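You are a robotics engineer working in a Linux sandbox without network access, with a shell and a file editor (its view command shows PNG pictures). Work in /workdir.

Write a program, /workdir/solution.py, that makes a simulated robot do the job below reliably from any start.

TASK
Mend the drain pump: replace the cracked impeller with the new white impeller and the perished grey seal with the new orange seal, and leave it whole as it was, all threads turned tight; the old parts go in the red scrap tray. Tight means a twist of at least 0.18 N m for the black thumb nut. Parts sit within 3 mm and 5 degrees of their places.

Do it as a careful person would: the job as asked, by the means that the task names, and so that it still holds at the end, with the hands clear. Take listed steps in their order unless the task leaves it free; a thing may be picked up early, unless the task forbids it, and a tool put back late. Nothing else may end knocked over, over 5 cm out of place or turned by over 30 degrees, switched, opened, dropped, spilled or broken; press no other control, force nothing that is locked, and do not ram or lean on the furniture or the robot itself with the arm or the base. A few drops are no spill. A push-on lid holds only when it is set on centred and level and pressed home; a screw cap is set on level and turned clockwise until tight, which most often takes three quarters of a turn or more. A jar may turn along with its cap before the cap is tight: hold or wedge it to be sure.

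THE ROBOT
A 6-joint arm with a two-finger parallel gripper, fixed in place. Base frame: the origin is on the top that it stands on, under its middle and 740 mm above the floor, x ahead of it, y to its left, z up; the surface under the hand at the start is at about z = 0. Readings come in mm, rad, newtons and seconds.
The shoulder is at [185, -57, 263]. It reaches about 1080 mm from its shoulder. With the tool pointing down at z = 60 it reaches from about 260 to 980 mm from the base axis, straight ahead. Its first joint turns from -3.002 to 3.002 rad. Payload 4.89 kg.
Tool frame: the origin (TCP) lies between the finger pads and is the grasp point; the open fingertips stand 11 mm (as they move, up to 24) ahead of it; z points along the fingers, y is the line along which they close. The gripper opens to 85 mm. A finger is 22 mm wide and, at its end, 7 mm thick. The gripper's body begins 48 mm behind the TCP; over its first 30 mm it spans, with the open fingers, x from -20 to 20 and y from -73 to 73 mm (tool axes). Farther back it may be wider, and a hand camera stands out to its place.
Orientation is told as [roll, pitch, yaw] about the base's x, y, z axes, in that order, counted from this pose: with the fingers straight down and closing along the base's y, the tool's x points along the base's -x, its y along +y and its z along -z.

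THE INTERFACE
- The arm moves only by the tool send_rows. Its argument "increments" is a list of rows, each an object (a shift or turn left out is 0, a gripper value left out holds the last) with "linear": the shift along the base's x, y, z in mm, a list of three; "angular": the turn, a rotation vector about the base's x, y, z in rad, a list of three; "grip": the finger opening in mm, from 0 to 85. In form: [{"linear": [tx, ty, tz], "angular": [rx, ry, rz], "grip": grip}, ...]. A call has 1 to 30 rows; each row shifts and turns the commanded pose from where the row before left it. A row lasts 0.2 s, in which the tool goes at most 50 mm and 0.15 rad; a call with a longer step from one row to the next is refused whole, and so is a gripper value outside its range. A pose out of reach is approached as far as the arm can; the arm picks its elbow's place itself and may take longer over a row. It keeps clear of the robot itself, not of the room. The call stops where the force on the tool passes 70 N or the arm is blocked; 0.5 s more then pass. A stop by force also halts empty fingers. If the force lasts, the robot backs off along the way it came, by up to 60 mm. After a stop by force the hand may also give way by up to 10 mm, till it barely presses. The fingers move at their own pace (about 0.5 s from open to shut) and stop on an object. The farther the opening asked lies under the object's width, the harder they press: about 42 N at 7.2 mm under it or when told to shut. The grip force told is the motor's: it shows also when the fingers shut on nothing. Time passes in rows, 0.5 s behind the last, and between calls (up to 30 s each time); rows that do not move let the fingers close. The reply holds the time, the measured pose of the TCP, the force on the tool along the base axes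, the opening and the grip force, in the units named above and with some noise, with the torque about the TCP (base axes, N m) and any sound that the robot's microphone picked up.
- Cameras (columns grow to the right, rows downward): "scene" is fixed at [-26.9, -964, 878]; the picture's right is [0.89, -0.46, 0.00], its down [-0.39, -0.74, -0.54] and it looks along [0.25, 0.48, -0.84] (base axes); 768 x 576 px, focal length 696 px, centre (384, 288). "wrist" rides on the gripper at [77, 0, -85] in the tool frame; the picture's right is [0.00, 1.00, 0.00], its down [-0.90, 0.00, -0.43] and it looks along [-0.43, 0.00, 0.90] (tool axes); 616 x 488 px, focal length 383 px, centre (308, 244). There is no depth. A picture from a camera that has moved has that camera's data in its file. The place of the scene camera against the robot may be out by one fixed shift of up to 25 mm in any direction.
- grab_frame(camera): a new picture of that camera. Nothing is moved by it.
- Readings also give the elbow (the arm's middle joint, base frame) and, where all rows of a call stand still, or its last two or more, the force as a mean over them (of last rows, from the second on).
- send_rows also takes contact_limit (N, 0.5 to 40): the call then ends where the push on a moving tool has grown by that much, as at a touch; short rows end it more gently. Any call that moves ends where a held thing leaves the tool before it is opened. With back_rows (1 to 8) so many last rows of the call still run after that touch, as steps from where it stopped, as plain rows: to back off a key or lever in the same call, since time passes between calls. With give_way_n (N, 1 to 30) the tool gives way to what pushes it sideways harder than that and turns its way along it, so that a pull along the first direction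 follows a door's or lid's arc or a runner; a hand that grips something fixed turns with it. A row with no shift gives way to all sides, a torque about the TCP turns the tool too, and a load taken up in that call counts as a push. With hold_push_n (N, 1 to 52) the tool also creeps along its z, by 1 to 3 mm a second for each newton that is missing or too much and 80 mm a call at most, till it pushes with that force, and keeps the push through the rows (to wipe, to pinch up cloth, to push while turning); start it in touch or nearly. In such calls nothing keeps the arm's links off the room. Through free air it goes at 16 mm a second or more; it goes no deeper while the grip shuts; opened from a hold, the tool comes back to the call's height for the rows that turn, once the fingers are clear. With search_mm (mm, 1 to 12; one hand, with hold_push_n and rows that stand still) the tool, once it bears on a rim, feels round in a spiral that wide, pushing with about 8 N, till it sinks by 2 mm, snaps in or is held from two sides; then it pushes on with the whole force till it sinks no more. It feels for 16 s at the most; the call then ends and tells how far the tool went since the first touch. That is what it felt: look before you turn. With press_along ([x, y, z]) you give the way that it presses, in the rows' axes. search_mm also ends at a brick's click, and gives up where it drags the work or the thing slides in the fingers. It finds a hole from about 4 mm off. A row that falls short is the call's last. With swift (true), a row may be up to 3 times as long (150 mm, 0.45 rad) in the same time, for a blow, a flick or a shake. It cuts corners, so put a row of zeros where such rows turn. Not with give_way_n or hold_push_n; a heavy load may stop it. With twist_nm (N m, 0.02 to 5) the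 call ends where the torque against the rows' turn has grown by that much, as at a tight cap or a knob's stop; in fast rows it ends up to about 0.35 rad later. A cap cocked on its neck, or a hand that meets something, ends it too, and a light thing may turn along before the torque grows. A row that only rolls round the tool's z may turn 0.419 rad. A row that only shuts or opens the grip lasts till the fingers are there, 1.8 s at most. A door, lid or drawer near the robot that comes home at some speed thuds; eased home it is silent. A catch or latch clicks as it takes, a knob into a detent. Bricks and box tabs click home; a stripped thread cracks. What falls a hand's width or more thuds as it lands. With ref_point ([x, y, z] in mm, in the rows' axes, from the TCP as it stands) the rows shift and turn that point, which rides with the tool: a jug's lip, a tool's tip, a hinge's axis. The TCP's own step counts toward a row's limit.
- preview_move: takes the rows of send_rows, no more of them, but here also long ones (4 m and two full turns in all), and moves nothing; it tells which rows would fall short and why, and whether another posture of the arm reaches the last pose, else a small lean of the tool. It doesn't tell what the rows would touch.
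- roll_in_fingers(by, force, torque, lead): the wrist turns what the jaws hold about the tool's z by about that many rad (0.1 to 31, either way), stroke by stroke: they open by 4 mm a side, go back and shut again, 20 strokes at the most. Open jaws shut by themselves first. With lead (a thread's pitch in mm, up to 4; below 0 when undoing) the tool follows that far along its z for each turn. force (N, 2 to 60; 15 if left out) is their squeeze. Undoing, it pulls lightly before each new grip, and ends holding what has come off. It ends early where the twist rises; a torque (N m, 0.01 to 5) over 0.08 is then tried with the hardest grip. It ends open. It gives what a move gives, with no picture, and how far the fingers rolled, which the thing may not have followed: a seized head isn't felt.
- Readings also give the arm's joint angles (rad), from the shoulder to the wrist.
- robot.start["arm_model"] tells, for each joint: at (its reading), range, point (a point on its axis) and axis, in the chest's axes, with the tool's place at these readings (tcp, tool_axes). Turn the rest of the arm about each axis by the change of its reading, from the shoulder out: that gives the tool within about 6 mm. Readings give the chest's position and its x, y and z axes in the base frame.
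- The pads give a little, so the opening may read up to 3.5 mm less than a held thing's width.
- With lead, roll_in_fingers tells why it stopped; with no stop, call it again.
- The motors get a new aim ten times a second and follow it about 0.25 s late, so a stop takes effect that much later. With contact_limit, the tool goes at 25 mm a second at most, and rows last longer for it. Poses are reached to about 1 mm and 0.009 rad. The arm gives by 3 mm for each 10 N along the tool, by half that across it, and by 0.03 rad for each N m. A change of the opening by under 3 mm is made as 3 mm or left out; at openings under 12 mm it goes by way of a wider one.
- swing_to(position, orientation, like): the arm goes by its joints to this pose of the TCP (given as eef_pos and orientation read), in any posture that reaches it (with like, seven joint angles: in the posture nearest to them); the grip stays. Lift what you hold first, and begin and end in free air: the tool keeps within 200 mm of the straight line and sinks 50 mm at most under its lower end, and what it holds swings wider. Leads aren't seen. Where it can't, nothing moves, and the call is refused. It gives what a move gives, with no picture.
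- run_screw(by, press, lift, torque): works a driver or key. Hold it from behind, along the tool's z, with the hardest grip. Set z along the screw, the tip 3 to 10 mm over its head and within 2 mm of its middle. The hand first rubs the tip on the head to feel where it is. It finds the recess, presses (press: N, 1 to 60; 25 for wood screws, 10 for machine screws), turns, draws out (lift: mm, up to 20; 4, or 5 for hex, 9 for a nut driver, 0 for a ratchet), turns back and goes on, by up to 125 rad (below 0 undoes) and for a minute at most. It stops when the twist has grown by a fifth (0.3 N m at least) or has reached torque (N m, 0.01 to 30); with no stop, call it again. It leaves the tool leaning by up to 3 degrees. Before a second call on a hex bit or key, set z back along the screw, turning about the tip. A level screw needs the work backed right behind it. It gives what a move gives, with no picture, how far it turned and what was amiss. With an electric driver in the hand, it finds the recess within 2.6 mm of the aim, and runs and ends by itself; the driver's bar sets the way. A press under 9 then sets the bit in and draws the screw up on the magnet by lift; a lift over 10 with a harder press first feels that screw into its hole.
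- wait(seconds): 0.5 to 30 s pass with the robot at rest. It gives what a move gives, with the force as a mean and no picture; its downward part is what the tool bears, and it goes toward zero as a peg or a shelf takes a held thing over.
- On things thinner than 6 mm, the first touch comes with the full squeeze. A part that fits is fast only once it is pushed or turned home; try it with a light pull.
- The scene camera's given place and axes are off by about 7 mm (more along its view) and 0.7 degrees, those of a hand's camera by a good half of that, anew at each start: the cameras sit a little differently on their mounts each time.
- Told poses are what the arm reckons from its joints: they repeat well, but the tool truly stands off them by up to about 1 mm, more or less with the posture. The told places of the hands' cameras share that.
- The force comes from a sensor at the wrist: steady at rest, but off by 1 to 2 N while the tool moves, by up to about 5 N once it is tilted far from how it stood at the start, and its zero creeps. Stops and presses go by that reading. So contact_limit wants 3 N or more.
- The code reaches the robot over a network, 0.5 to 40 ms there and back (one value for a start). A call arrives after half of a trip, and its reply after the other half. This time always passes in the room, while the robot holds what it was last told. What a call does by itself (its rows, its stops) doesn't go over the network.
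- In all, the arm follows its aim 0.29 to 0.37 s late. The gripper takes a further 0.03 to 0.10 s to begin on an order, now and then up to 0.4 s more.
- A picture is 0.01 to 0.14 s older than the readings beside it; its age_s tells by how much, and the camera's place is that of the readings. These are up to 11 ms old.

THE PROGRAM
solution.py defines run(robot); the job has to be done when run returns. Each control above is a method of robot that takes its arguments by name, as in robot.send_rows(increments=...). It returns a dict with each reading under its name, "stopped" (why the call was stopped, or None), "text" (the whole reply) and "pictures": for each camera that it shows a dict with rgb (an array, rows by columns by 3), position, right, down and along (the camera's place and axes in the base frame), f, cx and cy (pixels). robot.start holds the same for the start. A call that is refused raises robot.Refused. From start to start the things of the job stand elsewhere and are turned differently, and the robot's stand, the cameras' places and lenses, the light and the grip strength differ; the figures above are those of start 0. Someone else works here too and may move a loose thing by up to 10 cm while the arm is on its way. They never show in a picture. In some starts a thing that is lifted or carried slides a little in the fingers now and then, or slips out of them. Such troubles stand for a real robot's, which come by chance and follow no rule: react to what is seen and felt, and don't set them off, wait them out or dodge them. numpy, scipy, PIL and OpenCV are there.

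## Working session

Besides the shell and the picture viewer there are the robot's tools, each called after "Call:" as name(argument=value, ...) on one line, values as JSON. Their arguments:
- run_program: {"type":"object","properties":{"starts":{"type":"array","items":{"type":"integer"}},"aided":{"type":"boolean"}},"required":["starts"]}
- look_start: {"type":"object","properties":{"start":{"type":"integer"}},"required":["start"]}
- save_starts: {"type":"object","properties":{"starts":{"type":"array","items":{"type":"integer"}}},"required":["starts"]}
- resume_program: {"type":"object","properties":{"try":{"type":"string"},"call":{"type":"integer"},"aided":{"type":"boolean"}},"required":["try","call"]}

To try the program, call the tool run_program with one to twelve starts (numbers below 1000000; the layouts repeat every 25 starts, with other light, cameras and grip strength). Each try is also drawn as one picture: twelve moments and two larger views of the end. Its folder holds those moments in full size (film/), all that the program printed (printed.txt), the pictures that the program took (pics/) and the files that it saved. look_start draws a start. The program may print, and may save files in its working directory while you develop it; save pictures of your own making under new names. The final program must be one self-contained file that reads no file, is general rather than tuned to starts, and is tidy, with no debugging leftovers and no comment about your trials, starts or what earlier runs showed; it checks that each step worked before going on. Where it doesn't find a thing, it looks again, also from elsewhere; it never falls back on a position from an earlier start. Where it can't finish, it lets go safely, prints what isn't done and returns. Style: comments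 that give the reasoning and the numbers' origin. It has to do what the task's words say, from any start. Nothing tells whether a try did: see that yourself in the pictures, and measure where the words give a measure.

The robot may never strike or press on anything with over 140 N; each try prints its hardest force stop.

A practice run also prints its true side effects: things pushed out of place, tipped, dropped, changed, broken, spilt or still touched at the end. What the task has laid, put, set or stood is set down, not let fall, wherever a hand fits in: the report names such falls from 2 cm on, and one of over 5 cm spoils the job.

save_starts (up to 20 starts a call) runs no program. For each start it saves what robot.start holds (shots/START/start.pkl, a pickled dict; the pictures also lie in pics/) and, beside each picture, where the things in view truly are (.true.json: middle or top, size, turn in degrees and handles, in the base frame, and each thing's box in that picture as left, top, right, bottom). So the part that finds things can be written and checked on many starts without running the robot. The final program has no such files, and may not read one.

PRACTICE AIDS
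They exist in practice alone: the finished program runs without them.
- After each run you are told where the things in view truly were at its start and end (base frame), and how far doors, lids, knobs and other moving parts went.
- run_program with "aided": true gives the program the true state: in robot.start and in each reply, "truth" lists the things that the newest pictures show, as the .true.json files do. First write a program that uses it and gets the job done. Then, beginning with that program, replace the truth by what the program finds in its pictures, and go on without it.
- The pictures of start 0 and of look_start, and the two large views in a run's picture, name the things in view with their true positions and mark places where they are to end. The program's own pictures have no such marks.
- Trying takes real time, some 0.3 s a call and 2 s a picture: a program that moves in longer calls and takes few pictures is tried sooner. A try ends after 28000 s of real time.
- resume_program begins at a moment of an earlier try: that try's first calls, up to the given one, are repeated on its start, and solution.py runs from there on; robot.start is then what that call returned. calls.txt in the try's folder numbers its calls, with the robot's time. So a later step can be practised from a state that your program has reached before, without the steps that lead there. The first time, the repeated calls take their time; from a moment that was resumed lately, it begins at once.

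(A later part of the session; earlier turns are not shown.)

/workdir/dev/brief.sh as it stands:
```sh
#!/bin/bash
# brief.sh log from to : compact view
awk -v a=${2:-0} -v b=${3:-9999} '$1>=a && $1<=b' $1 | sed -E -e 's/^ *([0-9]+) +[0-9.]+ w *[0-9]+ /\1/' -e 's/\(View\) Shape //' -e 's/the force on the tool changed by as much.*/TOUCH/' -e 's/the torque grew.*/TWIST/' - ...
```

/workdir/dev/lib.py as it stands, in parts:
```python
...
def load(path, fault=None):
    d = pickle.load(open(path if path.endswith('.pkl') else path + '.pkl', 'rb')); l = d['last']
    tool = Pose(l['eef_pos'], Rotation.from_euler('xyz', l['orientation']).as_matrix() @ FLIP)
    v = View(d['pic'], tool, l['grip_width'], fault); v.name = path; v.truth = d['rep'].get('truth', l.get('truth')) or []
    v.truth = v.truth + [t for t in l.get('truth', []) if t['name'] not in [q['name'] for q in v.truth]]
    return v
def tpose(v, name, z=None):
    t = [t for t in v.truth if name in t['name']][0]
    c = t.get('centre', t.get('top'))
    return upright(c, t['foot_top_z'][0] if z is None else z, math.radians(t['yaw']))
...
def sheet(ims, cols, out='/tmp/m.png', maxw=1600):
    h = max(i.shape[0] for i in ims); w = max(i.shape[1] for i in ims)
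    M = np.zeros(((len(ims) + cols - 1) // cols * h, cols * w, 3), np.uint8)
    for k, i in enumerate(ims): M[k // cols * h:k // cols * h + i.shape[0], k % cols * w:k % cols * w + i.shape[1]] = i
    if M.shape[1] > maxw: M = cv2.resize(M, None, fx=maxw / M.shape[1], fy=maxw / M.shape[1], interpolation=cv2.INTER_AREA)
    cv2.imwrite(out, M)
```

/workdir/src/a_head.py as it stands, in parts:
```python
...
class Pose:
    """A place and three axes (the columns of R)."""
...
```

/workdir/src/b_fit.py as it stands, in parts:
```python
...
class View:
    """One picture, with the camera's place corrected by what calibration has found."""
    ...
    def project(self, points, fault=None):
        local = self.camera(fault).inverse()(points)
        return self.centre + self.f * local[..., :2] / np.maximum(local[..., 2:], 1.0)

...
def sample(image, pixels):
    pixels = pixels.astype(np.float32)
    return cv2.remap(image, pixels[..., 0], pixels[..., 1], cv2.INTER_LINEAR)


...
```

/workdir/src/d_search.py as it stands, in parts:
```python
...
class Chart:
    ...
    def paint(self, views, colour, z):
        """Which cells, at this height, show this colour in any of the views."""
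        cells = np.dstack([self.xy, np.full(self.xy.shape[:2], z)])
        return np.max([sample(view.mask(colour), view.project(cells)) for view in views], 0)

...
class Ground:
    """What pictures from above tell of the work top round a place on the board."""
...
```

```bash
cd /workdir; W=200 dev/brief.sh runs/018_start14/log.txt 357 450
```

```text
357  . 1r [537.4,-175.8,152.5] [-0.002,-0.044,-2.555] F[0.5,0.16,-0.05] Tz0.05 g42.0/0 j1.96   
357      TRUTH grey pump chamber [([525.0,-184.0,110.0],-59.0,0)]
357> pick_up first thumb nut
357 > line_up first thumb nut 38
358   . preview ok
358  < best <384.7 -156.2 39.0 y-2.094 l0.000>
359  . 3r [536.8,-175.8,200.1] [0.0,-0.044,-2.555] F[0.4,0.2,0.2] Tz0.02 g42.0/0 j1.96   
360  . 5r [385.3,-156.2,199.8] [0.002,0.002,-2.091] F[0.7,0.1,-0.5] Tz0.03 g38.0/0 j1.26   
361  . 4r [384.4,-156.4,76.2] [0.002,0.002,-2.091] F[0.4,0.0,-0.3] Tz0.04 g38.0/0 j1.26   
362   = fit <384.7 -156.2 9.0 y-2.094 l0.000> -> (<385.0 -155.9 9.0 y-2.095 l0.000>,0.84)
362 > close_on first thumb nut <385.0 -155.9 39.0 y-2.095 l0.000> <385.0 -155.9 9.0 y-2.095 l0.000>
363   . 8r [385.2,-155.7,47.3] [0.0,0.002,-2.099] F[-0.1,0.3,0.1] Tz0.04 g38.0/0 j1.27   
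364   . 2r [385.5,-156.1,42.1] [-0.007,-0.002,-2.1] F[0.0,0.1,0.6] Tz0.03 g38.0/0 j1.28   
365   . 3r [384.7,-155.5,39.1] [0.004,-0.005,-2.091] F[0.7,-0.2,0.7] Tz0.04 g38.0/0 j1.26   
366  . 2r [384.7,-155.5,39.4] [0.004,-0.005,-2.091] F[0.39,0.22,0.91] Tz0.03 g26.8/41 j1.26   
366      TRUTH black thumb nut [([384.0,-156.0,18.0],5.0,0)]
366  > take first thumb nut <385.0 -155.9 9.0 y-2.095 l0.000>
367    = fit <-0.0 -0.0 30.4 y0.004 l0.006> (1,0.50,0,0,0,0.03) -> (<-0.4 0.2 30.4 y0.000 l0.006>,0.85)
367> screw_on first thumb nut
367 > insert first thumb nut 131.00 123.00 3
367  > line_up pump
368   . 5r [384.2,-155.1,199.8] [0.004,-0.005,-2.091] F[0.0,0.3,0.2] Tz0.02 g26.8/41 j1.26   
368       TRUTH black thumb nut [([384.0,-155.0,179.0],5.0,0)]
369   . 9r [565.3,-221.5,199.4] [0.002,0.0,-1.011] F[-0.1,-0.2,0.2] Tz0.04 g26.8/41 j0.35   
369       TRUTH black thumb nut [([565.0,-222.0,178.0],67.0,0)]
370   . 2r [564.9,-222.7,175.6] [0.009,-0.007,-1.012] F[0.0,0.5,0.1] Tz0.03 g26.8/41 j0.35   
370       TRUTH black thumb nut [([565.0,-223.0,155.0],67.0,0)]
371    = fit <-0.4 0.2 30.4 y0.000 l0.006> (1,0.50,0,0,0,0.03) -> (<-0.5 0.4 30.4 y-0.003 l0.006>,0.89)
371    = fit <537.1 -176.5 0.0 y-1.011 l0.000> -> (<537.0 -176.3 0.0 y-1.014 l0.000>,0.91)
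372   . 2r [565.3,-221.3,171.8] [0.002,-0.002,-1.012] F[0.1,0.4,0.2] Tz0.03 g26.8/41 j0.35   
372       TRUTH black thumb nut [([565.0,-222.0,151.0],67.0,0)]
373   . 2r [565.2,-222.2,165.6] [-0.003,-0.009,-1.021] F[-0.2,0.6,-0.2] Tz0.03 g26.8/41 j0.36   
373       TRUTH black thumb nut [([565.0,-223.0,145.0],66.0,0)]
374   . 2r [564.3,-222.3,163.4] [0.009,-0.007,-1.021] F[0.4,-0.1,0.2] Tz0.06 g26.8/41 j0.36   
374       TRUTH black thumb nut [([565.0,-223.0,142.0],66.0,0)]
375   . 12r [564.6,-222.1,152.9] [0.007,-0.007,-1.021] F[0.4,0.3,0.6] Tz0.03 g26.8/41 j0.36 in row 11: TOUCH
375       TRUTH pump motor [([536.0,-177.0,70.0],-58.0,0)]
375       TRUTH new white impeller [([536.0,-177.0,100.0],-148.0,0)]
375       TRUTH black thumb nut [([565.0,-222.0,132.0],66.0,0)]
375  < feel True
375 > let_go first thumb nut pump
376   . 2r [564.6,-222.1,152.9] [0.007,-0.007,-1.021] F[0.45,0.41,0.43] Tz0.04 g26.8/41 j0.36   
377  . 1r [564.6,-222.1,152.8] [0.007,-0.007,-1.021] F[0.41,0.43,0.26] Tz0.03 g35.6/0 j0.36   
377 > regrip first thumb nut -2.85 6.00
378  . 8r [564.5,-222.3,153.0] [0.009,-0.007,2.194] F[0.0,0.4,-0.1] Tz0.04 g35.6/0 j-2.85   
379  . 1r [565.1,-222.1,152.7] [-0.002,0.0,2.187] F[0.0,0.3,-0.4] Tz0.02 g35.6/0 j-2.85   
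380  . 1r [566.5,-222.1,153.9] [-0.003,0.002,2.194] F[-0.3,0.3,-0.2] Tz0.02 g35.6/0 j-2.85   
381  . 1r [565.3,-222.1,153.0] [0.007,0.002,2.187] F[0.1,0.3,0.0] Tz0.03 g35.6/0 j-2.84   
382  . 1r [565.1,-222.3,153.2] [0.007,0.004,2.189] F[-0.27,-0.17,0.05] Tz0.03 g26.8/19 j-2.85   
382      TRUTH black thumb nut [([565.0,-222.0,132.0],67.0,0)]
383 . 1r [565.1,-222.3,153.2] [0.007,0.002,2.189] F[-0.6,0.6,2.4] Tz0.03 g26.8/19 j-2.85   
384 . 14r [565.1,-222.3,152.1] [0.004,0.002,2.771] F[-0.5,0.9,5.6] Tz0.06 g26.8/19 j2.85  {'twist_nm': 0.15} 
384     TRUTH black thumb nut [([565.0,-222.0,131.0],100.0,0)]
384 > threaded 
385   . 5r [565.1,-222.3,152.2] [0.004,0.002,2.773] F[-0.3,0.1,0.0] Tz0.00 g26.8/19 j2.85 in row 5: TOUCH
385  < feel True
386   . 2r [565.1,-222.3,152.2] [0.004,0.002,2.773] F[-0.03,0.3,0.07] Tz0.00 g26.8/19 j2.85   
386 < threaded True
386 > regrip first thumb nut -2.85 5.09
387  . 1r [565.1,-222.3,152.1] [0.004,0.002,2.773] F[-0.1,0.38,0.06] Tz0.02 g35.2/0 j2.85   
388  . 14r [565.6,-221.8,152.1] [0.007,-0.002,2.192] F[0.5,0.2,0.0] Tz0.02 g35.2/0 j-2.85   
389  . 1r [565.1,-222.1,152.2] [0.005,0.005,2.192] F[0.12,-0.56,0.32] Tz0.03 g26.8/19 j-2.85   
390 . 14r [564.9,-222.1,151.4] [0.009,0.0,2.773] F[0.6,-0.3,0.6] Tz0.06 g26.8/19 j2.85  {'twist_nm': 0.15} 
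390     TRUTH black thumb nut [([565.0,-222.0,130.0],134.0,0)]
390 > regrip first thumb nut -2.85 4.19
391  . 1r [564.9,-222.1,151.3] [0.009,0.0,2.773] F[0.58,0.14,0.45] Tz0.04 g34.8/0 j2.85   
392  . 14r [565.2,-222.1,151.2] [0.007,0.0,2.192] F[0.1,0.0,0.1] Tz0.03 g35.2/0 j-2.85   
393  . 1r [565.9,-222.1,151.3] [0.0,0.005,2.191] F[0.2,0.2,0.4] Tz0.04 g35.2/0 j-2.85   
394  . 1r [565.3,-222.8,151.3] [0.001,0.002,2.19] F[-0.4,-1.71,0.21] Tz0.02 g26.4/19 j-2.85   
394      TRUTH black thumb nut [([565.0,-222.0,130.0],135.0,0)]
395 . 14r [565.2,-222.2,150.2] [-0.002,-0.004,2.782] F[-4.8,-1.7,2.8] Tz0.06 g26.4/18 j2.84  {'twist_nm': 0.15} 
395     TRUTH black thumb nut [([565.0,-222.0,129.0],172.0,0)]
395 > regrip first thumb nut -2.85 3.28
396  . 1r [565.1,-222.2,150.1] [-0.001,-0.004,2.779] F[-0.22,0.51,0.12] Tz0.03 g35.6/0 j2.84   
397  . 14r [565.7,-221.4,149.8] [-0.003,-0.001,2.19] F[0.1,0.1,-0.2] Tz0.03 g35.6/0 j-2.85   
398  . 1r [565.6,-222.5,149.7] [0.002,0.005,2.191] F[0.0,0.0,-0.1] Tz0.03 g35.6/0 j-2.85   
399  . 1r [565.6,-222.4,150.8] [-0.003,-0.002,2.19] F[0.4,0.3,-0.1] Tz0.04 g35.6/0 j-2.85   
400  . 1r [565.7,-221.6,149.8] [-0.003,-0.002,2.19] F[0.6,0.3,0.0] Tz0.04 g35.6/0 j-2.85   
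401  . 1r [565.5,-222.7,150.1] [0.002,0.005,2.19] F[0.8,0.1,0.1] Tz0.04 g35.6/0 j-2.85   
402  . 1r [565.5,-222.7,150.4] [0.007,0.0,2.19] F[0.53,0.41,0.21] Tz0.05 g26.0/20 j-2.85   
403 . 14r [565.5,-222.2,149.5] [0.005,0.005,2.77] F[0.4,-1.3,0.4] Tz0.06 g26.0/20 j2.85  {'twist_nm': 0.15} 
403     TRUTH black thumb nut [([565.0,-222.0,128.0],-155.0,0)]
403 > regrip first thumb nut -2.85 2.37
404  . 1r [565.5,-222.2,149.5] [0.005,0.005,2.77] F[0.42,-0.4,0.28] Tz0.04 g35.6/0 j2.86   
405  . 14r [565.7,-222.2,149.3] [0.005,0.002,2.192] F[-0.2,0.7,-0.1] Tz0.04 g35.6/0 j-2.85   
406  . 1r [565.4,-222.4,149.4] [0.007,0.002,2.194] F[-0.44,0.3,0.06] Tz0.05 g26.4/19 j-2.85   
407 . 14r [565.4,-222.4,148.2] [0.009,0.001,2.777] F[-0.2,-0.1,3.0] Tz0.06 g26.4/19 j2.85  {'twist_nm': 0.15} 
407     TRUTH black thumb nut [([565.0,-222.0,127.0],-122.0,0)]
407 > regrip first thumb nut -2.85 1.46
408  . 1r [565.6,-222.4,147.1] [0.009,0.002,2.773] F[0.18,0.0,0.53] Tz0.04 g35.6/0 j2.85   
409  . 14r [565.6,-222.2,147.5] [0.009,-0.002,2.201] F[0.2,0.4,0.2] Tz0.03 g35.6/0 j-2.86   
410  . 1r [565.6,-222.1,148.7] [-0.005,-0.002,2.19] F[0.4,0.6,-0.3] Tz0.02 g35.6/0 j-2.85   
411  . 1r [565.3,-222.4,148.9] [-0.004,-0.002,2.19] F[-0.05,0.18,-0.11] Tz0.04 g26.8/19 j-2.85   
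412 . 14r [565.1,-222.4,147.9] [-0.003,0.003,2.767] F[-0.5,0.7,3.0] Tz0.06 g26.8/19 j2.85  {'twist_nm': 0.15} 
412     TRUTH black thumb nut [([565.0,-222.0,127.0],-89.0,0)]
412> pick_up second thumb nut
412 > line_up second thumb nut 38
413   . preview ok
413       TRUTH black thumb nut [([565.0,-222.0,127.0],-90.0,0)]
413  < best <684.7 -228.2 39.0 y3.142 l0.000>
414  . 3r [565.7,-222.3,199.3] [-0.003,0.005,2.765] F[0.3,0.4,-0.2] Tz0.02 g23.7/0 j2.86 in row 3: the held thing left the tool; the commande  
414      TRUTH pump motor [([537.0,-177.0,70.0],-58.0,0)]
414      TRUTH new orange seal [([537.0,-178.0,81.0],152.0,0)]
414      TRUTH grey pump chamber [([526.0,-185.0,110.0],-59.0,0)]
414      TRUTH black thumb nut [([565.0,-223.0,127.0],-97.0,0)]
415  . 2r [564.8,-222.0,200.1] [-0.005,0.003,2.765] F[0.0,0.2,-0.4] Tz0.04 g23.7/0 j2.85   
416  . 4r [685.4,-228.1,200.2] [-0.002,0.0,-3.138] F[0.0,0.4,-0.1] Tz0.03 g37.6/0 j2.58   
417  . 4r [683.8,-228.5,75.4] [-0.002,0.002,-3.14] F[-0.3,-0.3,0.6] Tz0.03 g37.6/0 j2.58   
418   = fit <684.7 -228.2 9.0 y-1.047 l0.000> -> (<684.3 -227.7 9.0 y-1.048 l0.000>,0.84)
418 > close_on second thumb nut <684.3 -227.7 39.0 y3.141 l0.000> <684.3 -227.7 9.0 y-1.048 l0.000>
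419   . 8r [685.7,-228.2,47.9] [0.006,0.0,3.138] F[-0.2,0.3,0.5] Tz0.03 g37.6/0 j2.59   
420   . 2r [684.0,-226.9,41.7] [-0.003,0.002,3.138] F[0.0,0.3,0.2] Tz0.04 g37.6/0 j2.59   
421   . 2r [684.1,-228.1,39.8] [-0.003,0.002,3.138] F[0.0,0.4,0.3] Tz0.03 g37.6/0 j2.59   
422  . 2r [684.1,-228.0,39.8] [0.005,0.0,3.138] F[0.04,0.25,0.39] Tz0.03 g26.8/41 j2.59   
422  > take second thumb nut <684.3 -227.7 9.0 y-1.048 l0.000>
423    = fit <0.2 -0.0 30.8 y-2.097 l0.005> (1,0.50,0,0,0,0.03) -> (<0.4 -0.1 30.8 y-2.099 l0.005>,0.85)
423> screw_on second thumb nut
423 > insert second thumb nut 131.00 123.00 3
423  > line_up pump
424   . 5r [683.7,-227.8,199.4] [0.005,0.0,3.138] F[0.3,0.1,-0.5] Tz0.02 g26.8/41 j2.59   
424       TRUTH black thumb nut [([684.0,-228.0,178.0],66.0,0)]
425   . 17r [509.1,-131.0,199.2] [0.0,0.0,-1.016] F[0.0,0.0,0.2] Tz0.02 g26.8/41 j0.44   
425       TRUTH black thumb nut [([509.0,-131.0,177.0],-172.0,0)]
426   . 2r [508.7,-131.1,176.5] [0.007,-0.007,-1.018] F[0.2,-0.1,0.2] Tz0.03 g26.8/41 j0.44   
426       TRUTH black thumb nut [([509.0,-131.0,155.0],-172.0,1)]
427    = fit <0.4 -0.1 30.8 y-2.099 l0.005> (1,0.50,0,0,0,0.03) -> (<0.4 0.3 30.8 y-2.104 l0.005>,0.82)
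427    = fit <537.0 -176.3 0.0 y-1.014 l0.000> -> (<537.3 -177.4 0.0 y-1.020 l0.000>,0.89)
428   . 2r [508.7,-132.1,171.5] [0.005,0.007,-1.028] F[0.4,0.6,0.5] Tz0.05 g26.8/40 j0.45   
428       TRUTH black thumb nut [([509.0,-132.0,150.0],-172.0,1)]
429   . 2r [508.6,-132.0,166.3] [0.007,-0.005,-1.037] F[0.3,0.3,0.6] Tz0.04 g26.8/41 j0.46   
429       TRUTH black thumb nut [([509.0,-132.0,145.0],-173.0,1)]
430   . 2r [508.8,-131.1,163.9] [0.0,0.0,-1.028] F[-0.2,0.5,0.0] Tz0.02 g26.8/40 j0.45   
430       TRUTH black thumb nut [([509.0,-131.0,142.0],-172.0,0)]
431   . 12r [508.9,-131.3,160.2] [0.0,0.0,-1.028] F[0.1,0.8,0.7] Tz0.03 g26.8/41 j0.45 in row 6: TOUCH
431       TRUTH new white impeller [([537.0,-177.0,100.0],-148.0,0)]
431       TRUTH black thumb nut [([509.0,-131.0,138.0],-172.0,0)]
431  < feel True
432  . 2r [509.6,-132.5,175.6] [0.013,0.002,-1.028] F[0.2,0.3,-0.1] Tz0.03 g26.8/40 j0.45   
432      TRUTH black thumb nut [([510.0,-132.0,154.0],-172.0,1)]
432  > line_up pump
433   . 2r [508.6,-131.3,175.6] [0.0,0.0,-1.028] F[0.4,-0.1,0.2] Tz0.03 g26.8/42 j0.45   
433       TRUTH black thumb nut [([509.0,-131.0,154.0],-172.0,0)]
434    = fit <0.4 0.3 30.8 y-2.104 l0.005> (1,0.50,0,0,0,0.03) -> (<-0.1 0.4 30.8 y-2.108 l0.005>,0.80)
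434    = fit <537.3 -177.4 0.0 y-1.020 l0.000> -> (<537.5 -177.4 0.0 y-1.019 l0.000>,0.85)
435   . 1r [508.7,-131.3,172.1] [0.0,0.0,-1.035] F[0.2,0.1,0.2] Tz0.01 g26.8/41 j0.46   
435       TRUTH black thumb nut [([509.0,-131.0,150.0],-173.0,0)]
436   . 2r [508.7,-132.2,166.9] [0.007,-0.005,-1.037] F[0.1,0.4,0.4] Tz0.04 g26.8/41 j0.46   
436       TRUTH black thumb nut [([509.0,-132.0,145.0],-173.0,1)]
437   . 3r [508.7,-131.3,163.8] [0.012,0.002,-1.028] F[0.1,0.0,0.4] Tz0.04 g26.8/41 j0.45   
437       TRUTH black thumb nut [([509.0,-131.0,142.0],-172.0,1)]
438   . 12r [508.7,-131.4,160.3] [0.012,0.002,-1.028] F[-0.3,0.3,0.7] Tz0.03 g26.8/41 j0.45 in row 6: TOUCH
438       TRUTH black thumb nut [([509.0,-131.0,139.0],-172.0,1)]
438  < feel True
439  . 5r [508.1,-131.3,153.7] [0.005,0.007,-1.03] F[-1.98,1.62,6.67] Tz0.03 g26.8/41 j0.45 in row 5: it sank and bears again,or is held from t {'hold_push_n': 8,'search_mm': 3} {'the tool went since 
439      TRUTH black thumb nut [([508.0,-131.0,132.0],-172.0,0)]
439 > let_go second thumb nut pump
440   . 2r [508.1,-131.3,153.7] [0.005,0.007,-1.03] F[0.29,0.08,0.76] Tz0.03 g26.8/41 j0.45   
441  . 1r [508.1,-131.3,153.7] [0.005,0.007,-1.03] F[0.39,0.31,0.48] Tz0.04 g35.6/0 j0.45   
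441 > regrip second thumb nut -2.85 6.00
442  . 9r [508.1,-131.3,153.5] [0.003,0.005,2.271] F[0.4,0.5,0.5] Tz0.04 g35.6/0 j-2.84   
443  . 1r [509.1,-131.3,153.2] [-0.002,0.0,2.27] F[0.0,0.1,0.3] Tz0.04 g35.6/0 j-2.85   
444  . 1r [508.8,-131.7,153.3] [-0.002,0.002,2.27] F[-0.84,-2.25,0.68] Tz0.05 g26.8/19 j-2.85   
445 . 1r [508.8,-131.7,153.3] [-0.002,0.0,2.27] F[-1.2,-0.6,3.0] Tz0.03 g26.8/19 j-2.85   
446 . 14r [509.2,-131.2,152.5] [-0.004,-0.002,2.864] F[-1.4,-0.6,5.5] Tz0.05 g26.8/20 j2.84  {'twist_nm': 0.15} 
446     TRUTH black thumb nut [([508.0,-131.0,131.0],-137.0,0)]
446 > threaded 
447   . 5r [509.2,-131.2,152.5] [-0.004,-0.002,2.862] F[0.1,-0.2,0.2] Tz0.05 g26.8/19 j2.85 in row 5: TOUCH
447       TRUTH black thumb nut [([508.0,-131.0,131.0],-138.0,0)]
447  < feel True
448   . 2r [509.2,-131.2,152.5] [-0.004,-0.002,2.86] F[0.21,-0.1,0.33] Tz0.05 g26.8/19 j2.85   
448 < threaded True
448 > regrip second thumb nut -2.85 5.09
449  . 1r [509.2,-131.2,152.4] [-0.003,-0.002,2.852] F[0.22,-0.12,0.37] Tz0.02 g35.2/0 j2.85   
450  . 14r [509.2,-131.2,152.1] [0.004,-0.002,2.274] F[0.4,0.4,-0.3] Tz0.03 g35.2/0 j-2.85   
```

```bash
cd /workdir; W=200 dev/brief.sh runs/018_start14/log.txt 336 357; echo; grep -n -E '^ *[0-9]+ +[0-9.]+ w *[0-9]+ >' runs/018_start4/log.txt | cut -c1-90 | tr '\n' ';'
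```

```text
336   . 9r [620.7,-368.7,95.4] [0.002,-0.002,-2.622] F[0.4,0.2,0.4] Tz0.03 g44.9/0 j1.84   
337   . 2r [620.9,-368.9,89.3] [-0.005,0.003,-2.613] F[0.0,0.2,0.3] Tz0.03 g44.9/0 j1.83   
338   . 2r [620.2,-368.8,86.8] [0.002,-0.002,-2.62] F[0.2,0.6,-0.2] Tz0.03 g44.9/0 j1.84   
339  . 2r [620.3,-368.9,86.5] [0.002,-0.002,-2.62] F[0.07,0.27,0.21] Tz0.04 g30.8/40 j1.84   
339      TRUTH grey pump chamber [([608.0,-376.0,44.0],-60.0,0)]
339  > take chamber <620.5 -368.9 9.0 y-1.049 l0.000>
340    = fit <0.3 -0.0 77.5 y-1.571 l0.003> (1,0.50,0,0,0,0.03) -> (<0.4 0.2 77.5 y-1.568 l0.003>,0.95)
340> fit_chamber chamber
340 > insert chamber 115 75.00 3
340  > line_up pump
341   . 5r [620.3,-369.2,234.2] [0.002,-0.002,-2.62] F[0.3,0.1,-1.3] Tz0.03 g30.8/40 j1.84   
341       TRUTH grey pump chamber [([609.0,-375.0,191.0],-62.0,2)]
342   . 6r [535.6,-175.8,232.7] [0.001,0.005,-2.581] F[0.1,0.4,-0.4] Tz0.02 g30.8/41 j1.96   
342       TRUTH grey pump chamber [([525.0,-182.0,190.0],-59.0,2)]
343   . 2r [537.1,-176.6,206.6] [0.002,-0.005,-2.576] F[0.4,0.3,-0.6] Tz0.04 g30.8/40 j1.96   
343       TRUTH grey pump chamber [([526.0,-183.0,164.0],-59.0,2)]
344    = fit <0.4 0.2 77.5 y-1.568 l0.003> (1,0.50,0,0,0,0.03) -> (<0.5 0.1 77.5 y-1.553 l0.003>,0.52)
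344    = fit <0.4 0.2 77.5 y-1.568 l0.003> (2,1,2,0.02,0.05,0.02) -> (<2.5 0.2 77.8 y-1.545 l0.043>,0.97)
344    = fit <3.4 0.2 77.2 y-1.568 l0.102> (2,1,2,0.02,0.05,0.02) -> (<3.0 0.2 77.8 y-1.585 l0.107>,0.53)
344    = fit <2.6 0.9 80.2 y-1.568 l0.102> (2,1,2,0.02,0.05,0.02) -> (<2.5 0.2 77.8 y-1.545 l0.043>,0.97)
344    = fit <1.8 0.2 74.5 y-1.568 l0.003> (2,1,2,0.02,0.05,0.02) -> (<2.5 0.2 77.8 y-1.545 l0.043>,0.97)
344    = fit <537.0 -176.2 0.0 y-1.011 l0.000> -> (<537.1 -176.5 0.0 y-1.011 l0.000>,0.89)
345   . 1r [537.5,-175.6,203.3] [0.0,-0.038,-2.557] F[-0.2,0.0,-0.3] Tz0.04 g30.8/40 j1.96   
345       TRUTH grey pump chamber [([525.0,-183.0,161.0],-58.0,0)]
346   . 2r [538.6,-175.5,198.3] [0.002,-0.05,-2.557] F[0.5,0.3,-0.6] Tz0.03 g30.8/41 j1.96   
346       TRUTH grey pump chamber [([526.0,-184.0,156.0],-58.0,1)]
347   . 3r [537.3,-176.7,194.6] [0.0,-0.037,-2.557] F[-0.2,0.1,-0.4] Tz0.05 g30.8/41 j1.95   
347       TRUTH grey pump chamber [([525.0,-184.0,152.0],-58.0,0)]
348   . 30r [537.1,-176.1,157.9] [0.0,-0.038,-2.557] F[0.3,0.4,-0.2] Tz0.04 g30.8/41 j1.95   
348       TRUTH grey pump chamber [([525.0,-184.0,115.0],-58.0,0)]
349   . 9r [537.3,-176.2,152.4] [0.0,-0.037,-2.557] F[0.4,0.1,0.1] Tz0.03 g30.8/40 j1.95 in row 8: TOUCH
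349       TRUTH grey pump chamber [([525.0,-184.0,110.0],-58.0,0)]
349  < feel True
349 > press 10
350  . 3r [537.4,-176.3,152.4] [0.0,-0.037,-2.557] F[-0.69,0.71,5.08] Tz0.03 g30.8/40 j1.95   
351  . 3r [537.7,-176.5,152.4] [0.002,-0.037,-2.557] F[-1.42,1.33,10.05] Tz-0.02 g30.8/40 j1.95   
351      TRUTH pump motor [([537.0,-176.0,70.0],-58.0,0)]
351      TRUTH grey pump chamber [([526.0,-184.0,110.0],-58.0,0)]
351      TRUTH new white impeller [([537.0,-176.0,100.0],-148.0,0)]
351 > let_go chamber pump
352   . 2r [537.7,-176.5,152.3] [0.003,-0.037,-2.557] F[-0.22,-0.58,11.53] Tz0.03 g30.8/41 j1.96   
353   . 1r [537.4,-176.4,152.4] [0.002,-0.04,-2.555] F[0.4,0.6,3.1] Tz0.06 g30.8/41 j1.95   
353       TRUTH grey pump chamber [([525.0,-184.0,110.0],-58.0,0)]
354   . 2r [537.5,-176.4,152.4] [0.002,-0.04,-2.555] F[0.22,0.45,3.21] Tz0.05 g30.8/40 j1.95   
355   . 1r [537.5,-175.7,152.5] [0.0,-0.044,-2.555] F[0.8,-0.2,0.1] Tz0.04 g30.8/40 j1.96   
355       TRUTH new white impeller [([536.0,-176.0,100.0],-148.0,0)]
356   . 2r [537.4,-175.8,152.5] [-0.002,-0.044,-2.555] F[0.65,-0.03,0.18] Tz0.04 g30.8/41 j1.96   
356       TRUTH pump motor [([536.0,-176.0,70.0],-58.0,0)]
357  . 1r [537.4,-175.8,152.5] [-0.002,-0.044,-2.555] F[0.5,0.16,-0.05] Tz0.05 g42.0/0 j1.96   
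357      TRUTH grey pump chamber [([525.0,-184.0,110.0],-59.0,0)]
357> pick_up first thumb nut
357 > line_up first thumb nut 38

1:   0    0.0 w   0 > calibrate ;59:  19   27.1 w  30 > unscrew first thumb nut;147:  70  115.9 w 160 > park first thumb nut;181:  82  129.7 w 181 > unscrew second thumb nut;282: 142  228.7 w 319 > park second thumb nut;316: 154  243.6 w 338 > lift_off chamber;342: 163  256.1 w 352 > park chamber;376: 175  271.3 w 370 > lift_off cracked impeller;402: 184  284.1 w 383 > scrap cracked impeller -38;436: 195  301.2 w 404 > pull_seal perished seal;501: 217  328.2 w 441 > scrap perished seal 28;536: 228  345.7 w 464 > pick_up new seal;602: 259  361.5 w 480 > fit_seal new seal;685: 293  401.9 w 548 > pick_up new impeller;711: 303  411.9 w 556 > fit_impeller new impeller;773: 328  442.2 w 605 > pick_up chamber;798: 338  452.7 w 614 > fit_chamber chamber;842: 355  477.5 w 662 > pick_up first thumb nut;867: 365  487.5 w 674 > screw_on first thumb nut;986: 424  579.4 w 856 > pick_up second thumb nut;1017: 435  593.5 w 872 > screw_on second thumb nut;1120: 493  681.4 w1030 > tighten ;
```

```bash
cd /workdir; W=190 dev/brief.sh runs/018_start4/log.txt 212 275
```

```text
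212   . 6r [199.9,469.4,120.8] [0.004,0.005,1.918] F[-0.3,0.1,0.3] Tz0.02 g15.1/0 j-0.91   
213   . 2r [200.0,469.7,116.1] [-0.003,0.004,1.916] F[-0.3,0.2,0.5] Tz0.01 g15.1/0 j-0.91   
214   . 2r [200.9,468.8,114.1] [-0.002,-0.007,1.916] F[-0.1,-0.2,0.8] Tz0.01 g15.1/0 j-0.92   
215  . 2r [200.9,468.8,114.1] [-0.002,-0.005,1.914] F[-0.03,-0.21,1.2] Tz-0.07 g6.8/40 j-0.92   
215      TRUTH perished grey seal [([224.0,477.0,89.0],108.0,0)]
215  > take perished seal <223.3 477.5 83.0 y1.916 l0.005>
216    = fit <-0.5 -24.3 31.1 y-0.002 l0.006> (1,0.50,0,0,0,0.03) -> (<-0.6 -24.3 31.1 y-0.003 l0.006>,0.38)
216    = fit <1.1 -23.8 31.1 y-0.002 l0.006> (2,1,2,0.02,0.05,0.02) -> (<1.1 -24.0 31.0 y-0.002 l0.010>,0.89)
216    = fit <-0.5 -24.9 34.1 y-0.002 l0.006> (2,1,2,0.02,0.05,0.02) -> (<1.1 -24.0 31.0 y-0.002 l0.010>,0.89)
216    = fit <-0.5 -24.3 31.0 y-0.003 l0.098> (2,1,2,0.02,0.05,0.02) -> (<1.1 -24.0 31.0 y-0.002 l0.011>,0.90)
216    = fit <2.2 -22.7 28.1 y-0.002 l0.006> (2,1,2,0.02,0.05,0.02) -> (<1.1 -24.0 31.0 y-0.002 l0.011>,0.90)
216 > draw_off perished seal
217   . 10r [201.1,468.7,138.8] [-0.002,-0.005,1.916] F[0.2,-0.3,0.2] Tz0.00 g6.8/40 j-0.92   
217       TRUTH perished grey seal [([224.0,477.0,114.0],108.0,0)]
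217  < feel False
217> scrap perished seal 28
217 > line_up scrap tray
218  . 3r [200.7,468.4,200.2] [-0.002,-0.006,1.918] F[0.1,-0.4,-0.3] Tz-0.01 g6.8/40 j-0.92   
218      TRUTH perished grey seal [([224.0,477.0,175.0],108.0,0)]
219  . 7r [258.2,701.2,200.4] [-0.002,-0.009,1.654] F[-0.6,-0.2,0.5] Tz-0.02 g6.8/40 j-0.55   
219      TRUTH perished grey seal [([283.0,703.0,176.0],93.0,0)]
220  . 2r [258.3,700.0,163.6] [-0.002,-0.009,1.654] F[-0.2,0.0,0.8] Tz0.01 g6.8/41 j-0.55   
220      TRUTH perished grey seal [([283.0,702.0,139.0],93.0,0)]
221   = fit <1.1 -24.0 31.0 y-0.002 l0.010> (1,0.50,0,0,0,0.03) -> (<0.9 -24.5 31.0 y-0.042 l0.010>,0.93)
221   = fit <284.8 673.7 9.0 y1.657 l0.000> -> (<284.1 675.5 9.0 y1.658 l0.000>,0.97)
221 > set_down perished seal <281.7 703.4 13.0 y1.699 l0.000> tray
222   . 28r [258.6,702.5,54.6] [0.011,-0.012,1.663] F[-0.2,0.0,0.6] Tz0.01 g6.8/40 j-0.56   
222       TRUTH perished grey seal [([283.0,705.0,30.0],93.0,0)]
223   . 2r [257.6,701.8,48.9] [-0.002,-0.009,1.663] F[0.4,-0.2,0.4] Tz0.02 g6.8/40 j-0.55   
223       TRUTH perished grey seal [([282.0,704.0,24.0],93.0,1)]
224   . 2r [257.1,702.5,47.0] [-0.002,-0.009,1.655] F[-0.3,0.0,0.4] Tz0.01 g6.8/40 j-0.54   
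224       TRUTH perished grey seal [([282.0,705.0,22.0],93.0,1)]
225   . 10r [256.4,702.2,43.9] [-0.002,-0.009,1.655] F[0.2,-0.1,1.0] Tz0.02 g6.8/40 j-0.54 in row 4: TOUCH
225       TRUTH perished grey seal [([281.0,704.0,19.0],93.0,1)]
225  < feel True
225  > let_go perished seal tray <281.7 703.4 13.0 y1.699 l0.000>
226    . 2r [256.5,702.2,43.9] [-0.002,-0.009,1.655] F[0.07,0.2,0.98] Tz0.01 g6.8/41 j-0.54   
227   . 1r [256.4,702.2,43.8] [-0.002,-0.009,1.655] F[0.21,0.25,0.83] Tz0.01 g13.9/0 j-0.54   
227       TRUTH perished grey seal [([281.0,704.0,19.0],93.0,0)]
228  . 5r [256.7,702.2,200.2] [-0.002,-0.009,1.655] F[-0.2,-0.7,-0.4] Tz0.00 g13.9/0 j-0.54   
228> pick_up new seal
228 > line_up new seal 17
229   . preview row 4 (row 4: the arm would meet the robot's body; short by 10.0 mm and 0.0 rad; another posture of the arm reaches the last pose)
230   . preview row 4 (row 4: the arm would meet the robot's body; short by 17.0 mm and 0.017 rad; another posture of the arm reaches the last pose)
231   . preview row 4 (row 4: the arm would meet the robot's body; short by 14.0 mm and 0.035 rad; another posture of the arm reaches the last pose)
232   . preview ok
232  < best <221.7 298.5 39.3 y-0.526 l0.000>
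233  . 17r [221.9,298.7,199.8] [0.002,0.002,-0.529] F[0.0,-0.1,0.7] Tz0.00 g16.8/0 j1.20   
234  . 4r [221.2,298.1,71.0] [0.0,0.0,-0.527] F[0.0,0.3,0.7] Tz0.03 g16.8/0 j1.19   
234      TRUTH new orange seal [([174.0,215.0,15.0],70.0,0)]
235   = fit <209.5 277.5 9.0 y-0.002 l0.000> -> (<209.3 277.6 9.0 y-0.002 l0.000>,0.00)
235   = fit <206.0 265.5 9.0 y-0.002 l0.000> -> (<206.0 265.2 9.0 y-0.002 l0.000>,0.07)
235  < follow False
235  > spot new seal (View)
235   = fit <172.8 216.3 9.0 y-0.000 l0.000> -> (<172.7 215.8 9.0 y0.002 l0.000>,0.98)
235   = fit <173.8 203.4 9.0 y-0.000 l0.000> -> (<173.8 203.3 9.0 y-0.000 l0.000>,0.29)
235   = fit <173.8 235.3 9.0 y-0.000 l0.000> -> (<173.9 234.9 9.0 y0.000 l0.000>,0.18)
235   = fit <185.8 221.3 9.0 y-0.000 l0.000> -> (<185.7 221.0 9.0 y0.000 l0.000>,0.22)
235   = sightings (View) new seal Chart arr -> ((0.98,<172.7 215.8 9.0 y0.002 l0.000>),(0.29,<173.8 203.3 9.0 y-0.000 l0.000>),(0.22,<185.7 221.0 9.0 y0.000 l0.000>),(0.18,<173.9 234.9 9.0 y
235  < spot True
236   . preview row 4 (row 4: the arm would meet the robot's body; short by 60.0 mm and 0.0 rad; no clear posture reaches the last pose from here; it does with the to
237   . preview row 4 (row 4: the arm would meet the robot's body; short by 77.0 mm and 0.0 rad; no clear posture reaches the last pose from here; it does with the to
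238   . preview row 2,3,4 (row 2: the arm would meet the robot's body; short by 45.0 mm and 0.297 rad; no clear posture reaches the last pose from here; it does wit
239   . preview row 4,5 (row 4: the arm would meet the robot's body; short by 13.0 mm and 0.0 rad; another posture of the arm reaches the last pose)
240   . preview row 3,4,5 (row 3: the arm would meet the robot's body; short by 54.0 mm and 0.541 rad; another posture of the arm reaches the last pose)
241   . preview row 3,4,5,6 (row 3: the arm would meet the robot's body; short by 19.0 mm and 0.244 rad; another posture of the arm reaches the last pose)
242   . preview row 4,5,6,7 (row 4: the arm would meet the robot's body; short by 27.0 mm and 0.401 rad; another posture of the arm reaches the last pose)
243   . preview row 6,7,8 (row 6: the arm would meet the robot's body; short by 29.0 mm and 0.524 rad; another posture of the arm reaches the last pose)
244   . preview row 8,9 (row 8: the arm would meet the robot's body; short by 35.0 mm and 0.0 rad; another posture of the arm reaches the last pose)
245   . preview row 2,4 (row 2: the arm would meet the robot's body; short by 28.0 mm and 0.0 rad; no clear posture reaches the last pose from here; it does with the
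246   . preview row 2,3,4 (row 2: the arm would meet the robot's body; short by 36.0 mm and 0.122 rad; no clear posture reaches the last pose from here; it does wit
247   . preview row 4 (row 4: the arm would meet the robot's body; short by 44.0 mm and 0.0 rad; no clear posture reaches the last pose from here; it does with the to
248   . preview row 3,4 (row 3: the arm would meet the robot's body; short by 9.0 mm and 0.0 rad; another posture of the arm reaches the last pose)
249   . preview row 2 (row 2: the arm would meet the robot's body; short by 28.0 mm and 0.105 rad; another posture of the arm reaches the last pose)
250   . preview ok
250  < best <176.4 240.1 40.6 y0.002 l0.150>
251  . 4r [221.6,298.5,199.5] [-0.003,-0.007,-0.527] F[-0.1,-0.3,-0.1] Tz0.00 g16.8/0 j1.20   
252  . 5r [176.1,240.0,199.8] [0.006,0.155,0.009] F[-0.4,-0.1,0.2] Tz-0.03 g16.8/0 j0.50   
253  . 4r [176.2,239.7,72.5] [-0.004,0.15,-0.004] F[-0.9,0.1,1.1] Tz0.00 g16.8/0 j0.51   
254   = fit <172.7 215.8 9.0 y0.002 l0.000> -> (<172.9 215.0 9.0 y-0.003 l0.000>,0.90)
254 > close_on new seal <176.7 239.2 40.6 y-0.003 l0.150> <172.9 215.0 9.0 y-0.003 l0.000>
255   . 6r [177.1,239.3,47.7] [0.0,0.145,-0.002] F[0.1,0.1,1.1] Tz0.00 g16.8/0 j0.51   
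256   . 2r [176.5,239.0,43.5] [-0.003,0.152,-0.003] F[0.4,0.0,1.1] Tz0.00 g16.8/0 j0.51   
257   . 2r [177.3,239.3,41.3] [0.009,0.15,0.0] F[-0.5,0.0,0.8] Tz-0.01 g16.8/0 j0.50   
258  . 2r [177.4,239.3,41.4] [0.007,0.15,0.0] F[-0.02,0.13,1.19] Tz0.02 g6.5/40 j0.50   
258      TRUTH new orange seal [([176.0,215.0,15.0],74.0,0)]
258  > take new seal <172.9 215.0 9.0 y-0.003 l0.000>
259    = fit <-0.4 -24.3 32.5 y0.003 l0.150> (1,0.50,0,0,0,0.03) -> (<0.2 -24.0 32.5 y0.076 l0.150>,0.39)
259    = fit <-2.7 -24.9 32.5 y0.003 l0.150> (2,1,2,0.02,0.05,0.02) -> (<-2.5 -24.9 32.0 y0.003 l0.154>,0.98)
259    = fit <-3.8 -26.0 35.5 y0.003 l0.150> (2,1,2,0.02,0.05,0.02) -> (<-2.5 -24.9 32.1 y0.003 l0.153>,0.98)
259    = fit <-3.9 -25.4 32.4 y0.004 l0.250> (2,1,2,0.02,0.05,0.02) -> (<-2.5 -24.9 32.1 y0.003 l0.153>,0.99)
259    = fit <-1.0 -23.8 29.5 y0.003 l0.150> (2,1,2,0.02,0.05,0.02) -> (<-2.5 -24.9 32.1 y0.003 l0.153>,0.98)
259> fit_seal new seal
259 > insert new seal 85 83 3
259  > line_up pump
260   . 5r [177.4,238.8,199.7] [0.007,0.15,0.0] F[-0.1,0.3,0.2] Tz-0.03 g6.5/40 j0.50   
260       TRUTH new orange seal [([175.0,214.0,173.0],74.0,0)]
261   . 15r [199.6,471.7,199.8] [0.002,0.155,1.913] F[0.1,-0.9,0.1] Tz-0.01 g6.5/40 j-0.84   
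261       TRUTH new orange seal [([224.0,478.0,174.0],-176.0,0)]
262   . 3r [199.2,470.2,130.9] [0.002,0.155,1.921] F[0.3,-0.2,0.2] Tz-0.04 g6.5/40 j-0.85   
262       TRUTH new orange seal [([223.0,477.0,105.0],-176.0,0)]
263    = fit <-2.5 -24.9 32.0 y0.003 l0.154> (1,0.50,0,0,0,0.03) -> (<-2.4 -24.5 32.0 y-0.099 l0.154>,0.96)
263    = fit <223.7 477.1 0.0 y1.916 l0.000> -> (<223.8 477.3 0.0 y1.919 l0.000>,0.93)
264   . 2r [199.4,474.4,131.2] [-0.007,0.154,1.822] F[-0.2,-0.5,0.3] Tz0.00 g6.5/40 j-0.75   
264       TRUTH new orange seal [([224.0,479.0,105.0],179.0,0)]
265    = fit <-2.4 -24.5 32.0 y-0.099 l0.154> (1,0.50,0,0,0,0.03) -> (<-2.3 -24.4 32.0 y-0.079 l0.154>,0.96)
265    = fit <223.8 477.3 0.0 y1.919 l0.000> -> (<223.8 477.1 0.0 y1.918 l0.000>,0.88)
266   . 2r [198.9,472.9,126.6] [-0.016,0.15,1.831] F[0.7,-0.4,0.7] Tz-0.01 g6.5/40 j-0.76   
266       TRUTH new orange seal [([224.0,477.0,101.0],179.0,1)]
267   . 2r [199.2,473.0,121.8] [-0.007,0.152,1.84] F[0.1,-0.2,0.6] Tz0.00 g6.5/40 j-0.77   
267       TRUTH new orange seal [([224.0,478.0,96.0],180.0,0)]
268   . 3r [199.3,473.2,118.5] [-0.007,0.152,1.84] F[0.4,-0.1,1.0] Tz0.02 g6.5/40 j-0.77   
268       TRUTH new orange seal [([224.0,478.0,93.0],180.0,0)]
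269   . 7r [199.4,473.1,116.0] [-0.007,0.152,1.84] F[-0.2,0.0,0.3] Tz-0.01 g6.5/39 j-0.77 in row 5: TOUCH
269       TRUTH new orange seal [([224.0,478.0,90.0],180.0,0)]
269  < feel True
269 > let_go new seal pump
270   . 2r [199.4,473.1,116.1] [-0.007,0.152,1.84] F[-0.19,0.07,0.14] Tz-0.01 g6.5/40 j-0.77   
271  . 1r [199.4,473.1,116.0] [-0.007,0.152,1.84] F[-0.03,0.06,0.23] Tz-0.01 g13.9/0 j-0.77   
271      TRUTH new orange seal [([224.0,478.0,90.0],-179.0,0)]
272 . 2r [199.2,472.7,145.5] [-0.007,0.152,1.84] F[0.1,0.5,0.3] Tz-0.03 g13.9/0 j-0.77   
272 > press_home new seal 42
272  > line_up pump 42
273   . 3r [199.8,473.1,199.2] [-0.007,0.152,1.84] F[0.2,0.3,0.0] Tz-0.02 g13.9/0 j-0.77   
274   . 3r [223.7,477.3,200.2] [0.0,0.002,1.915] F[0.2,-0.3,0.0] Tz-0.02 g42.0/0 j-0.94   
275   . 3r [223.5,477.2,139.8] [0.0,0.002,1.915] F[0.3,0.3,0.9] Tz0.01 g42.0/0 j-0.94   
```

```bash
cd /workdir; ls runs/018_start6/pics | head -12; ls runs/018_start6/pics | wc -l; cat runs/018_start6/pics/003_wrist.json | head -30; cat dev/t8.py | head -40; W=200 dev/brief.sh runs/018_start6/log.txt 0 24 | tail -50
```

```text
000_scene.json
000_scene.png
000_wrist.json
000_wrist.png
001_scene.json
001_scene.png
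003_wrist.json
003_wrist.png
006_wrist.json
006_wrist.png
008_wrist.json
008_wrist.png
110
{"position": [475.7, -471.5, 580.1], "right": [-0.9612, 0.2759, 0.0001], "down": [0.2759, 0.9612, -0.0008], "along": [-0.0003, -0.0007, -1.0], "f": 382.7, "cx": 308.0, "cy": 244.0, "age_s": 0.028}exec(open('/workdir/dev/lib.py').read())
np.set_printoptions(precision=4)
for f in sorted(glob.glob('runs/017_start4/*.pkl'))+sorted(glob.glob('runs/008_start0/k*.pkl'))+sorted(glob.glob('runs/017_start14/cal*.pkl')):
    v=load(f); m=v.tool.inverse()*v.told
    print(f[-16:],np.round(m.p,2),rotvec(m.R),round(v.tool.yaw,2),np.round(v.tool.p))
d=pickle.load(open(f,'rb')); print({k:v.tolist() if hasattr(v,'tolist') else v for k,v in d['pic'].items() if k!='rgb'})
3  = fit <309.6 -425.6 0.0 y-2.328 l0.000> -> (<309.2 -425.3 0.0 y-2.321 l0.000>,0.82)
3  = fit <368.0 -345.9 0.0 y1.049 l0.000> -> (<368.0 -346.3 0.0 y1.069 l0.000>,0.23)
3  = fit <338.0 -501.6 0.0 y-0.698 l0.000> -> (<337.9 -501.6 0.0 y-0.689 l0.000>,0.14)
3  = fit <256.0 -511.4 0.0 y2.969 l0.000> -> (<259.5 -511.6 0.0 y3.005 l0.000>,0.16)
3  = sightings (View) pump Chart arr -> ((0.82,<309.2 -425.3 0.0 y-2.321 l0.000>),(0.23,<368.0 -346.3 0.0 y1.069 l0.000>),(0.16,<259.5 -511.6 0.0 y3.005 l0.000>),(0.14,<337.9 -501.6 0.0 y-0.689 l0.000
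4 . 5r [325.1,-397.5,471.0] [-0.001,0.442,1.028] F[1.5,0.8,-1.2] Tz-0.04 g85.3/0 j-2.15   
6 . 13r [338.5,-440.3,471.0] [-0.004,0.449,-0.517] F[1.4,-0.3,-0.6] Tz0.03 g85.3/0 j-0.58   
8 . 13r [292.7,-454.3,471.2] [0.001,0.441,-2.11] F[-0.2,-1.1,-0.7] Tz0.04 g85.3/0 j0.57   
10 . 13r [280.1,-409.6,471.3] [-0.002,0.447,2.615] F[-1.2,0.0,0.1] Tz0.07 g85.3/0 j2.13   
12 . 6r [309.9,-424.7,254.3] [0.01,-0.005,2.618] F[0.7,0.2,-0.4] Tz0.02 g85.3/0 j2.36   
13     TRUTH perished grey seal [([304.0,-432.0,81.0],-133.0,0)]
14 . 13r [308.9,-425.9,215.2] [-0.008,-0.002,-2.119] F[0.2,-0.4,0.0] Tz0.02 g85.3/0 j0.81   
16 . 13r [308.8,-426.0,214.8] [0.002,0.002,-0.517] F[0.3,-0.1,0.2] Tz0.01 g85.3/0 j-0.80   
18 . 13r [308.4,-425.0,255.0] [0.001,0.002,1.036] F[0.7,0.2,-0.8] Tz0.00 g85.3/0 j-2.35   
19 = fit (View,View,View,View,View,View) Shape <303.8 -431.3 0.0 y-2.313 l0.000> -> (<303.8 -431.6 0.0 y-2.317 l0.000>,0.87)
19 > spot scrap tray (View,View,View,View)
19  = fit <269.4 -691.6 9.0 y1.571 l0.000> -> (<269.6 -692.4 9.0 y1.564 l0.000>,0.71)
19  = fit <271.8 -636.9 9.0 y1.504 l0.000> -> (<272.1 -636.7 9.0 y1.492 l0.000>,0.27)
19  = fit <267.8 -757.1 9.0 y1.571 l0.000> -> (<268.4 -758.3 9.0 y1.543 l0.000>,0.37)
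19  = sightings (View,View,View,View) scrap tray Chart arr -> ((0.71,<269.6 -692.4 9.0 y1.564 l0.000>),(0.37,<268.4 -758.3 9.0 y1.543 l0.000>),(0.27,<272.1 -636.7 9.0 y1.492 l0.000>))
19 < spot True
19 > spot new seal (View,View,View,View)
19  = fit <721.4 -383.6 0.0 y-0.000 l0.000> -> (<720.9 -383.0 0.0 y0.000 l0.000>,0.37)
19  = fit <233.4 -645.2 9.0 y-0.000 l0.000> -> (<232.5 -644.5 9.0 y-0.000 l0.000>,0.30)
19  = fit <724.2 -369.6 0.0 y-0.000 l0.000> -> (<722.2 -368.0 0.0 y-0.000 l0.000>,0.33)
19  = fit <819.8 -425.6 0.0 y-0.000 l0.000> -> (<820.9 -425.9 0.0 y0.000 l0.000>,0.30)
19  = sightings (View,View,View,View) new seal Chart arr -> ((0.37,<720.9 -383.0 0.0 y0.000 l0.000>),(0.33,<722.2 -368.0 0.0 y-0.000 l0.000>),(0.30,<232.5 -644.5 9.0 y-0.000 l0.000>),(0.30,<820.9 -425
19 < spot False
19 > search new seal
20  . 3r [308.5,-425.0,330.0] [0.0,0.002,1.036] F[-0.4,-0.3,-0.6] Tz0.01 g85.3/0 j-2.35   
21  . 5r [320.4,-403.0,471.5] [0.004,0.441,1.019] F[1.0,1.4,-0.8] Tz0.03 g85.3/0 j-2.15   
22  > spot new seal (View)
22   = fit <234.2 -644.4 9.0 y-0.000 l0.000> -> (<234.5 -645.8 9.0 y0.000 l0.000>,0.27)
22   = fit <355.8 -267.6 9.0 y-0.000 l0.000> -> (<356.7 -266.4 9.0 y-0.001 l0.000>,0.96)
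22   = fit <241.5 -637.9 9.0 y-0.000 l0.000> -> (<238.0 -638.8 9.0 y-0.000 l0.000>,0.33)
22   = fit <807.8 -427.6 0.0 y-0.000 l0.000> -> (<807.8 -427.6 0.0 y-0.000 l0.000>,0.00)
22   = sightings (View) new seal Chart arr -> ((0.96,<356.7 -266.4 9.0 y-0.001 l0.000>),(0.33,<238.0 -638.8 9.0 y-0.000 l0.000>),(0.27,<234.5 -645.8 9.0 y0.000 l0.000>),(0.00,<807.8 -427.6 0.0 y-0.000
22  < spot True
22 > spot new impeller (View,View,View,View)
22  = fit <217.5 -255.6 9.0 y0.294 l0.000> -> (<217.1 -256.4 9.0 y0.353 l0.000>,0.91)
22  = fit <-54.9 -581.3 0.0 y1.471 l0.000> -> (<-54.3 -581.8 0.0 y1.450 l0.000>,0.00)
22  = fit <259.8 -46.3 0.0 y0.294 l0.000> -> (<260.0 -44.8 0.0 y0.263 l0.000>,0.00)
22  = fit <453.4 -786.2 9.0 y0.588 l0.000> -> (<454.9 -786.7 9.0 y0.484 l0.000>,0.12)
22  = sightings (View,View,View,View) new impeller Chart arr -> ((0.91,<217.1 -256.4 9.0 y0.353 l0.000>),(0.12,<454.9 -786.7 9.0 y0.484 l0.000>),(0.00,<-54.3 -581.8 0.0 y1.450 l0.000>),(0.00,<260.0 -4
22 < spot True
22> unscrew first thumb nut
22 > reach_nut first thumb nut 2.85
22  > line_up pump 38
23   . 30r [279.7,-457.5,258.3] [-0.004,0.092,3.128] F[-0.8,-0.4,0.8] Tz0.03 g38.4/0 j1.72   
24   . 9r [267.7,-470.8,201.6] [0.0,0.003,2.018] F[0.2,-0.3,-0.2] Tz0.01 g38.4/0 j2.85   
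```

```bash
cd /workdir; cat >> dev/lib.py <<'E'
from PIL import Image
def run_views(run):
    f = open(f'/workdir/runs/{run}/views.pkl', 'rb'); out = {}
    while True:
        try: d = pickle.load(f)
        except EOFError: return out
        out[d['n']] = d
def rview(run, n, meta=None, fault=None):
    meta = meta or run_views(run); d = meta[n]
    p = f'/workdir/runs/{run}/pics/{n:03d}_wrist'
    pic = json.load(open(p + '.json')); pic['rgb'] = np.array(Image.open(p + '.png').convert('RGB'))
    last = meta[max(meta)]
    v = View(pic, Pose(*d['tool']), d['opening'], last['fault'] if fault is None else fault, last['gains']); v.truth = d['truth'] or []; v.meta = d; v.name = p
    return v
E
cat > dev/t9.py <<'E'
exec(open('/workdir/dev/lib.py').read())
ims=[]
for run in ['018_start6','018_start12','018_start0']:
    m=run_views(run); vs=[rview(run,n,m) for n in sorted(m)[2:6]]
    p=tpose(vs[0],'motor').p
    g=Ground(vs,p); c=g.chart
    cells=np.dstack([c.xy,np.full(c.xy.shape[:2],9)])
    im=np.max([sample(v.rgb,v.project(cells)) for v in vs],0).astype(np.uint8)[:,:,::-1].copy()
    o=im.copy(); o[g.room<=0]//=3; o[(np.abs(g.board)<5)]=(255,0,255)
    orange=c.paint(vs,is_orange,19)
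    ims+= [cv2.resize(x,None,fx=1.7,fy=1.7) for x in (im,o,cv2.cvtColor((orange*255).astype(np.uint8),cv2.COLOR_GRAY2BGR))]
sheet(ims,3)
E
python3 dev/t9.py
```

```text
Traceback (most recent call last):
  File "/workdir/dev/t9.py", line 4, in <module>
    m=run_views(run); vs=[rview(run,n,m) for n in sorted(m)[2:6]]
                          ~~~~~^^^^^^^^^
  File "<string>", line 45, in rview
FileNotFoundError: [Errno 2] No such file or directory: '/workdir/runs/018_start6/pics/005_wrist.json'
```

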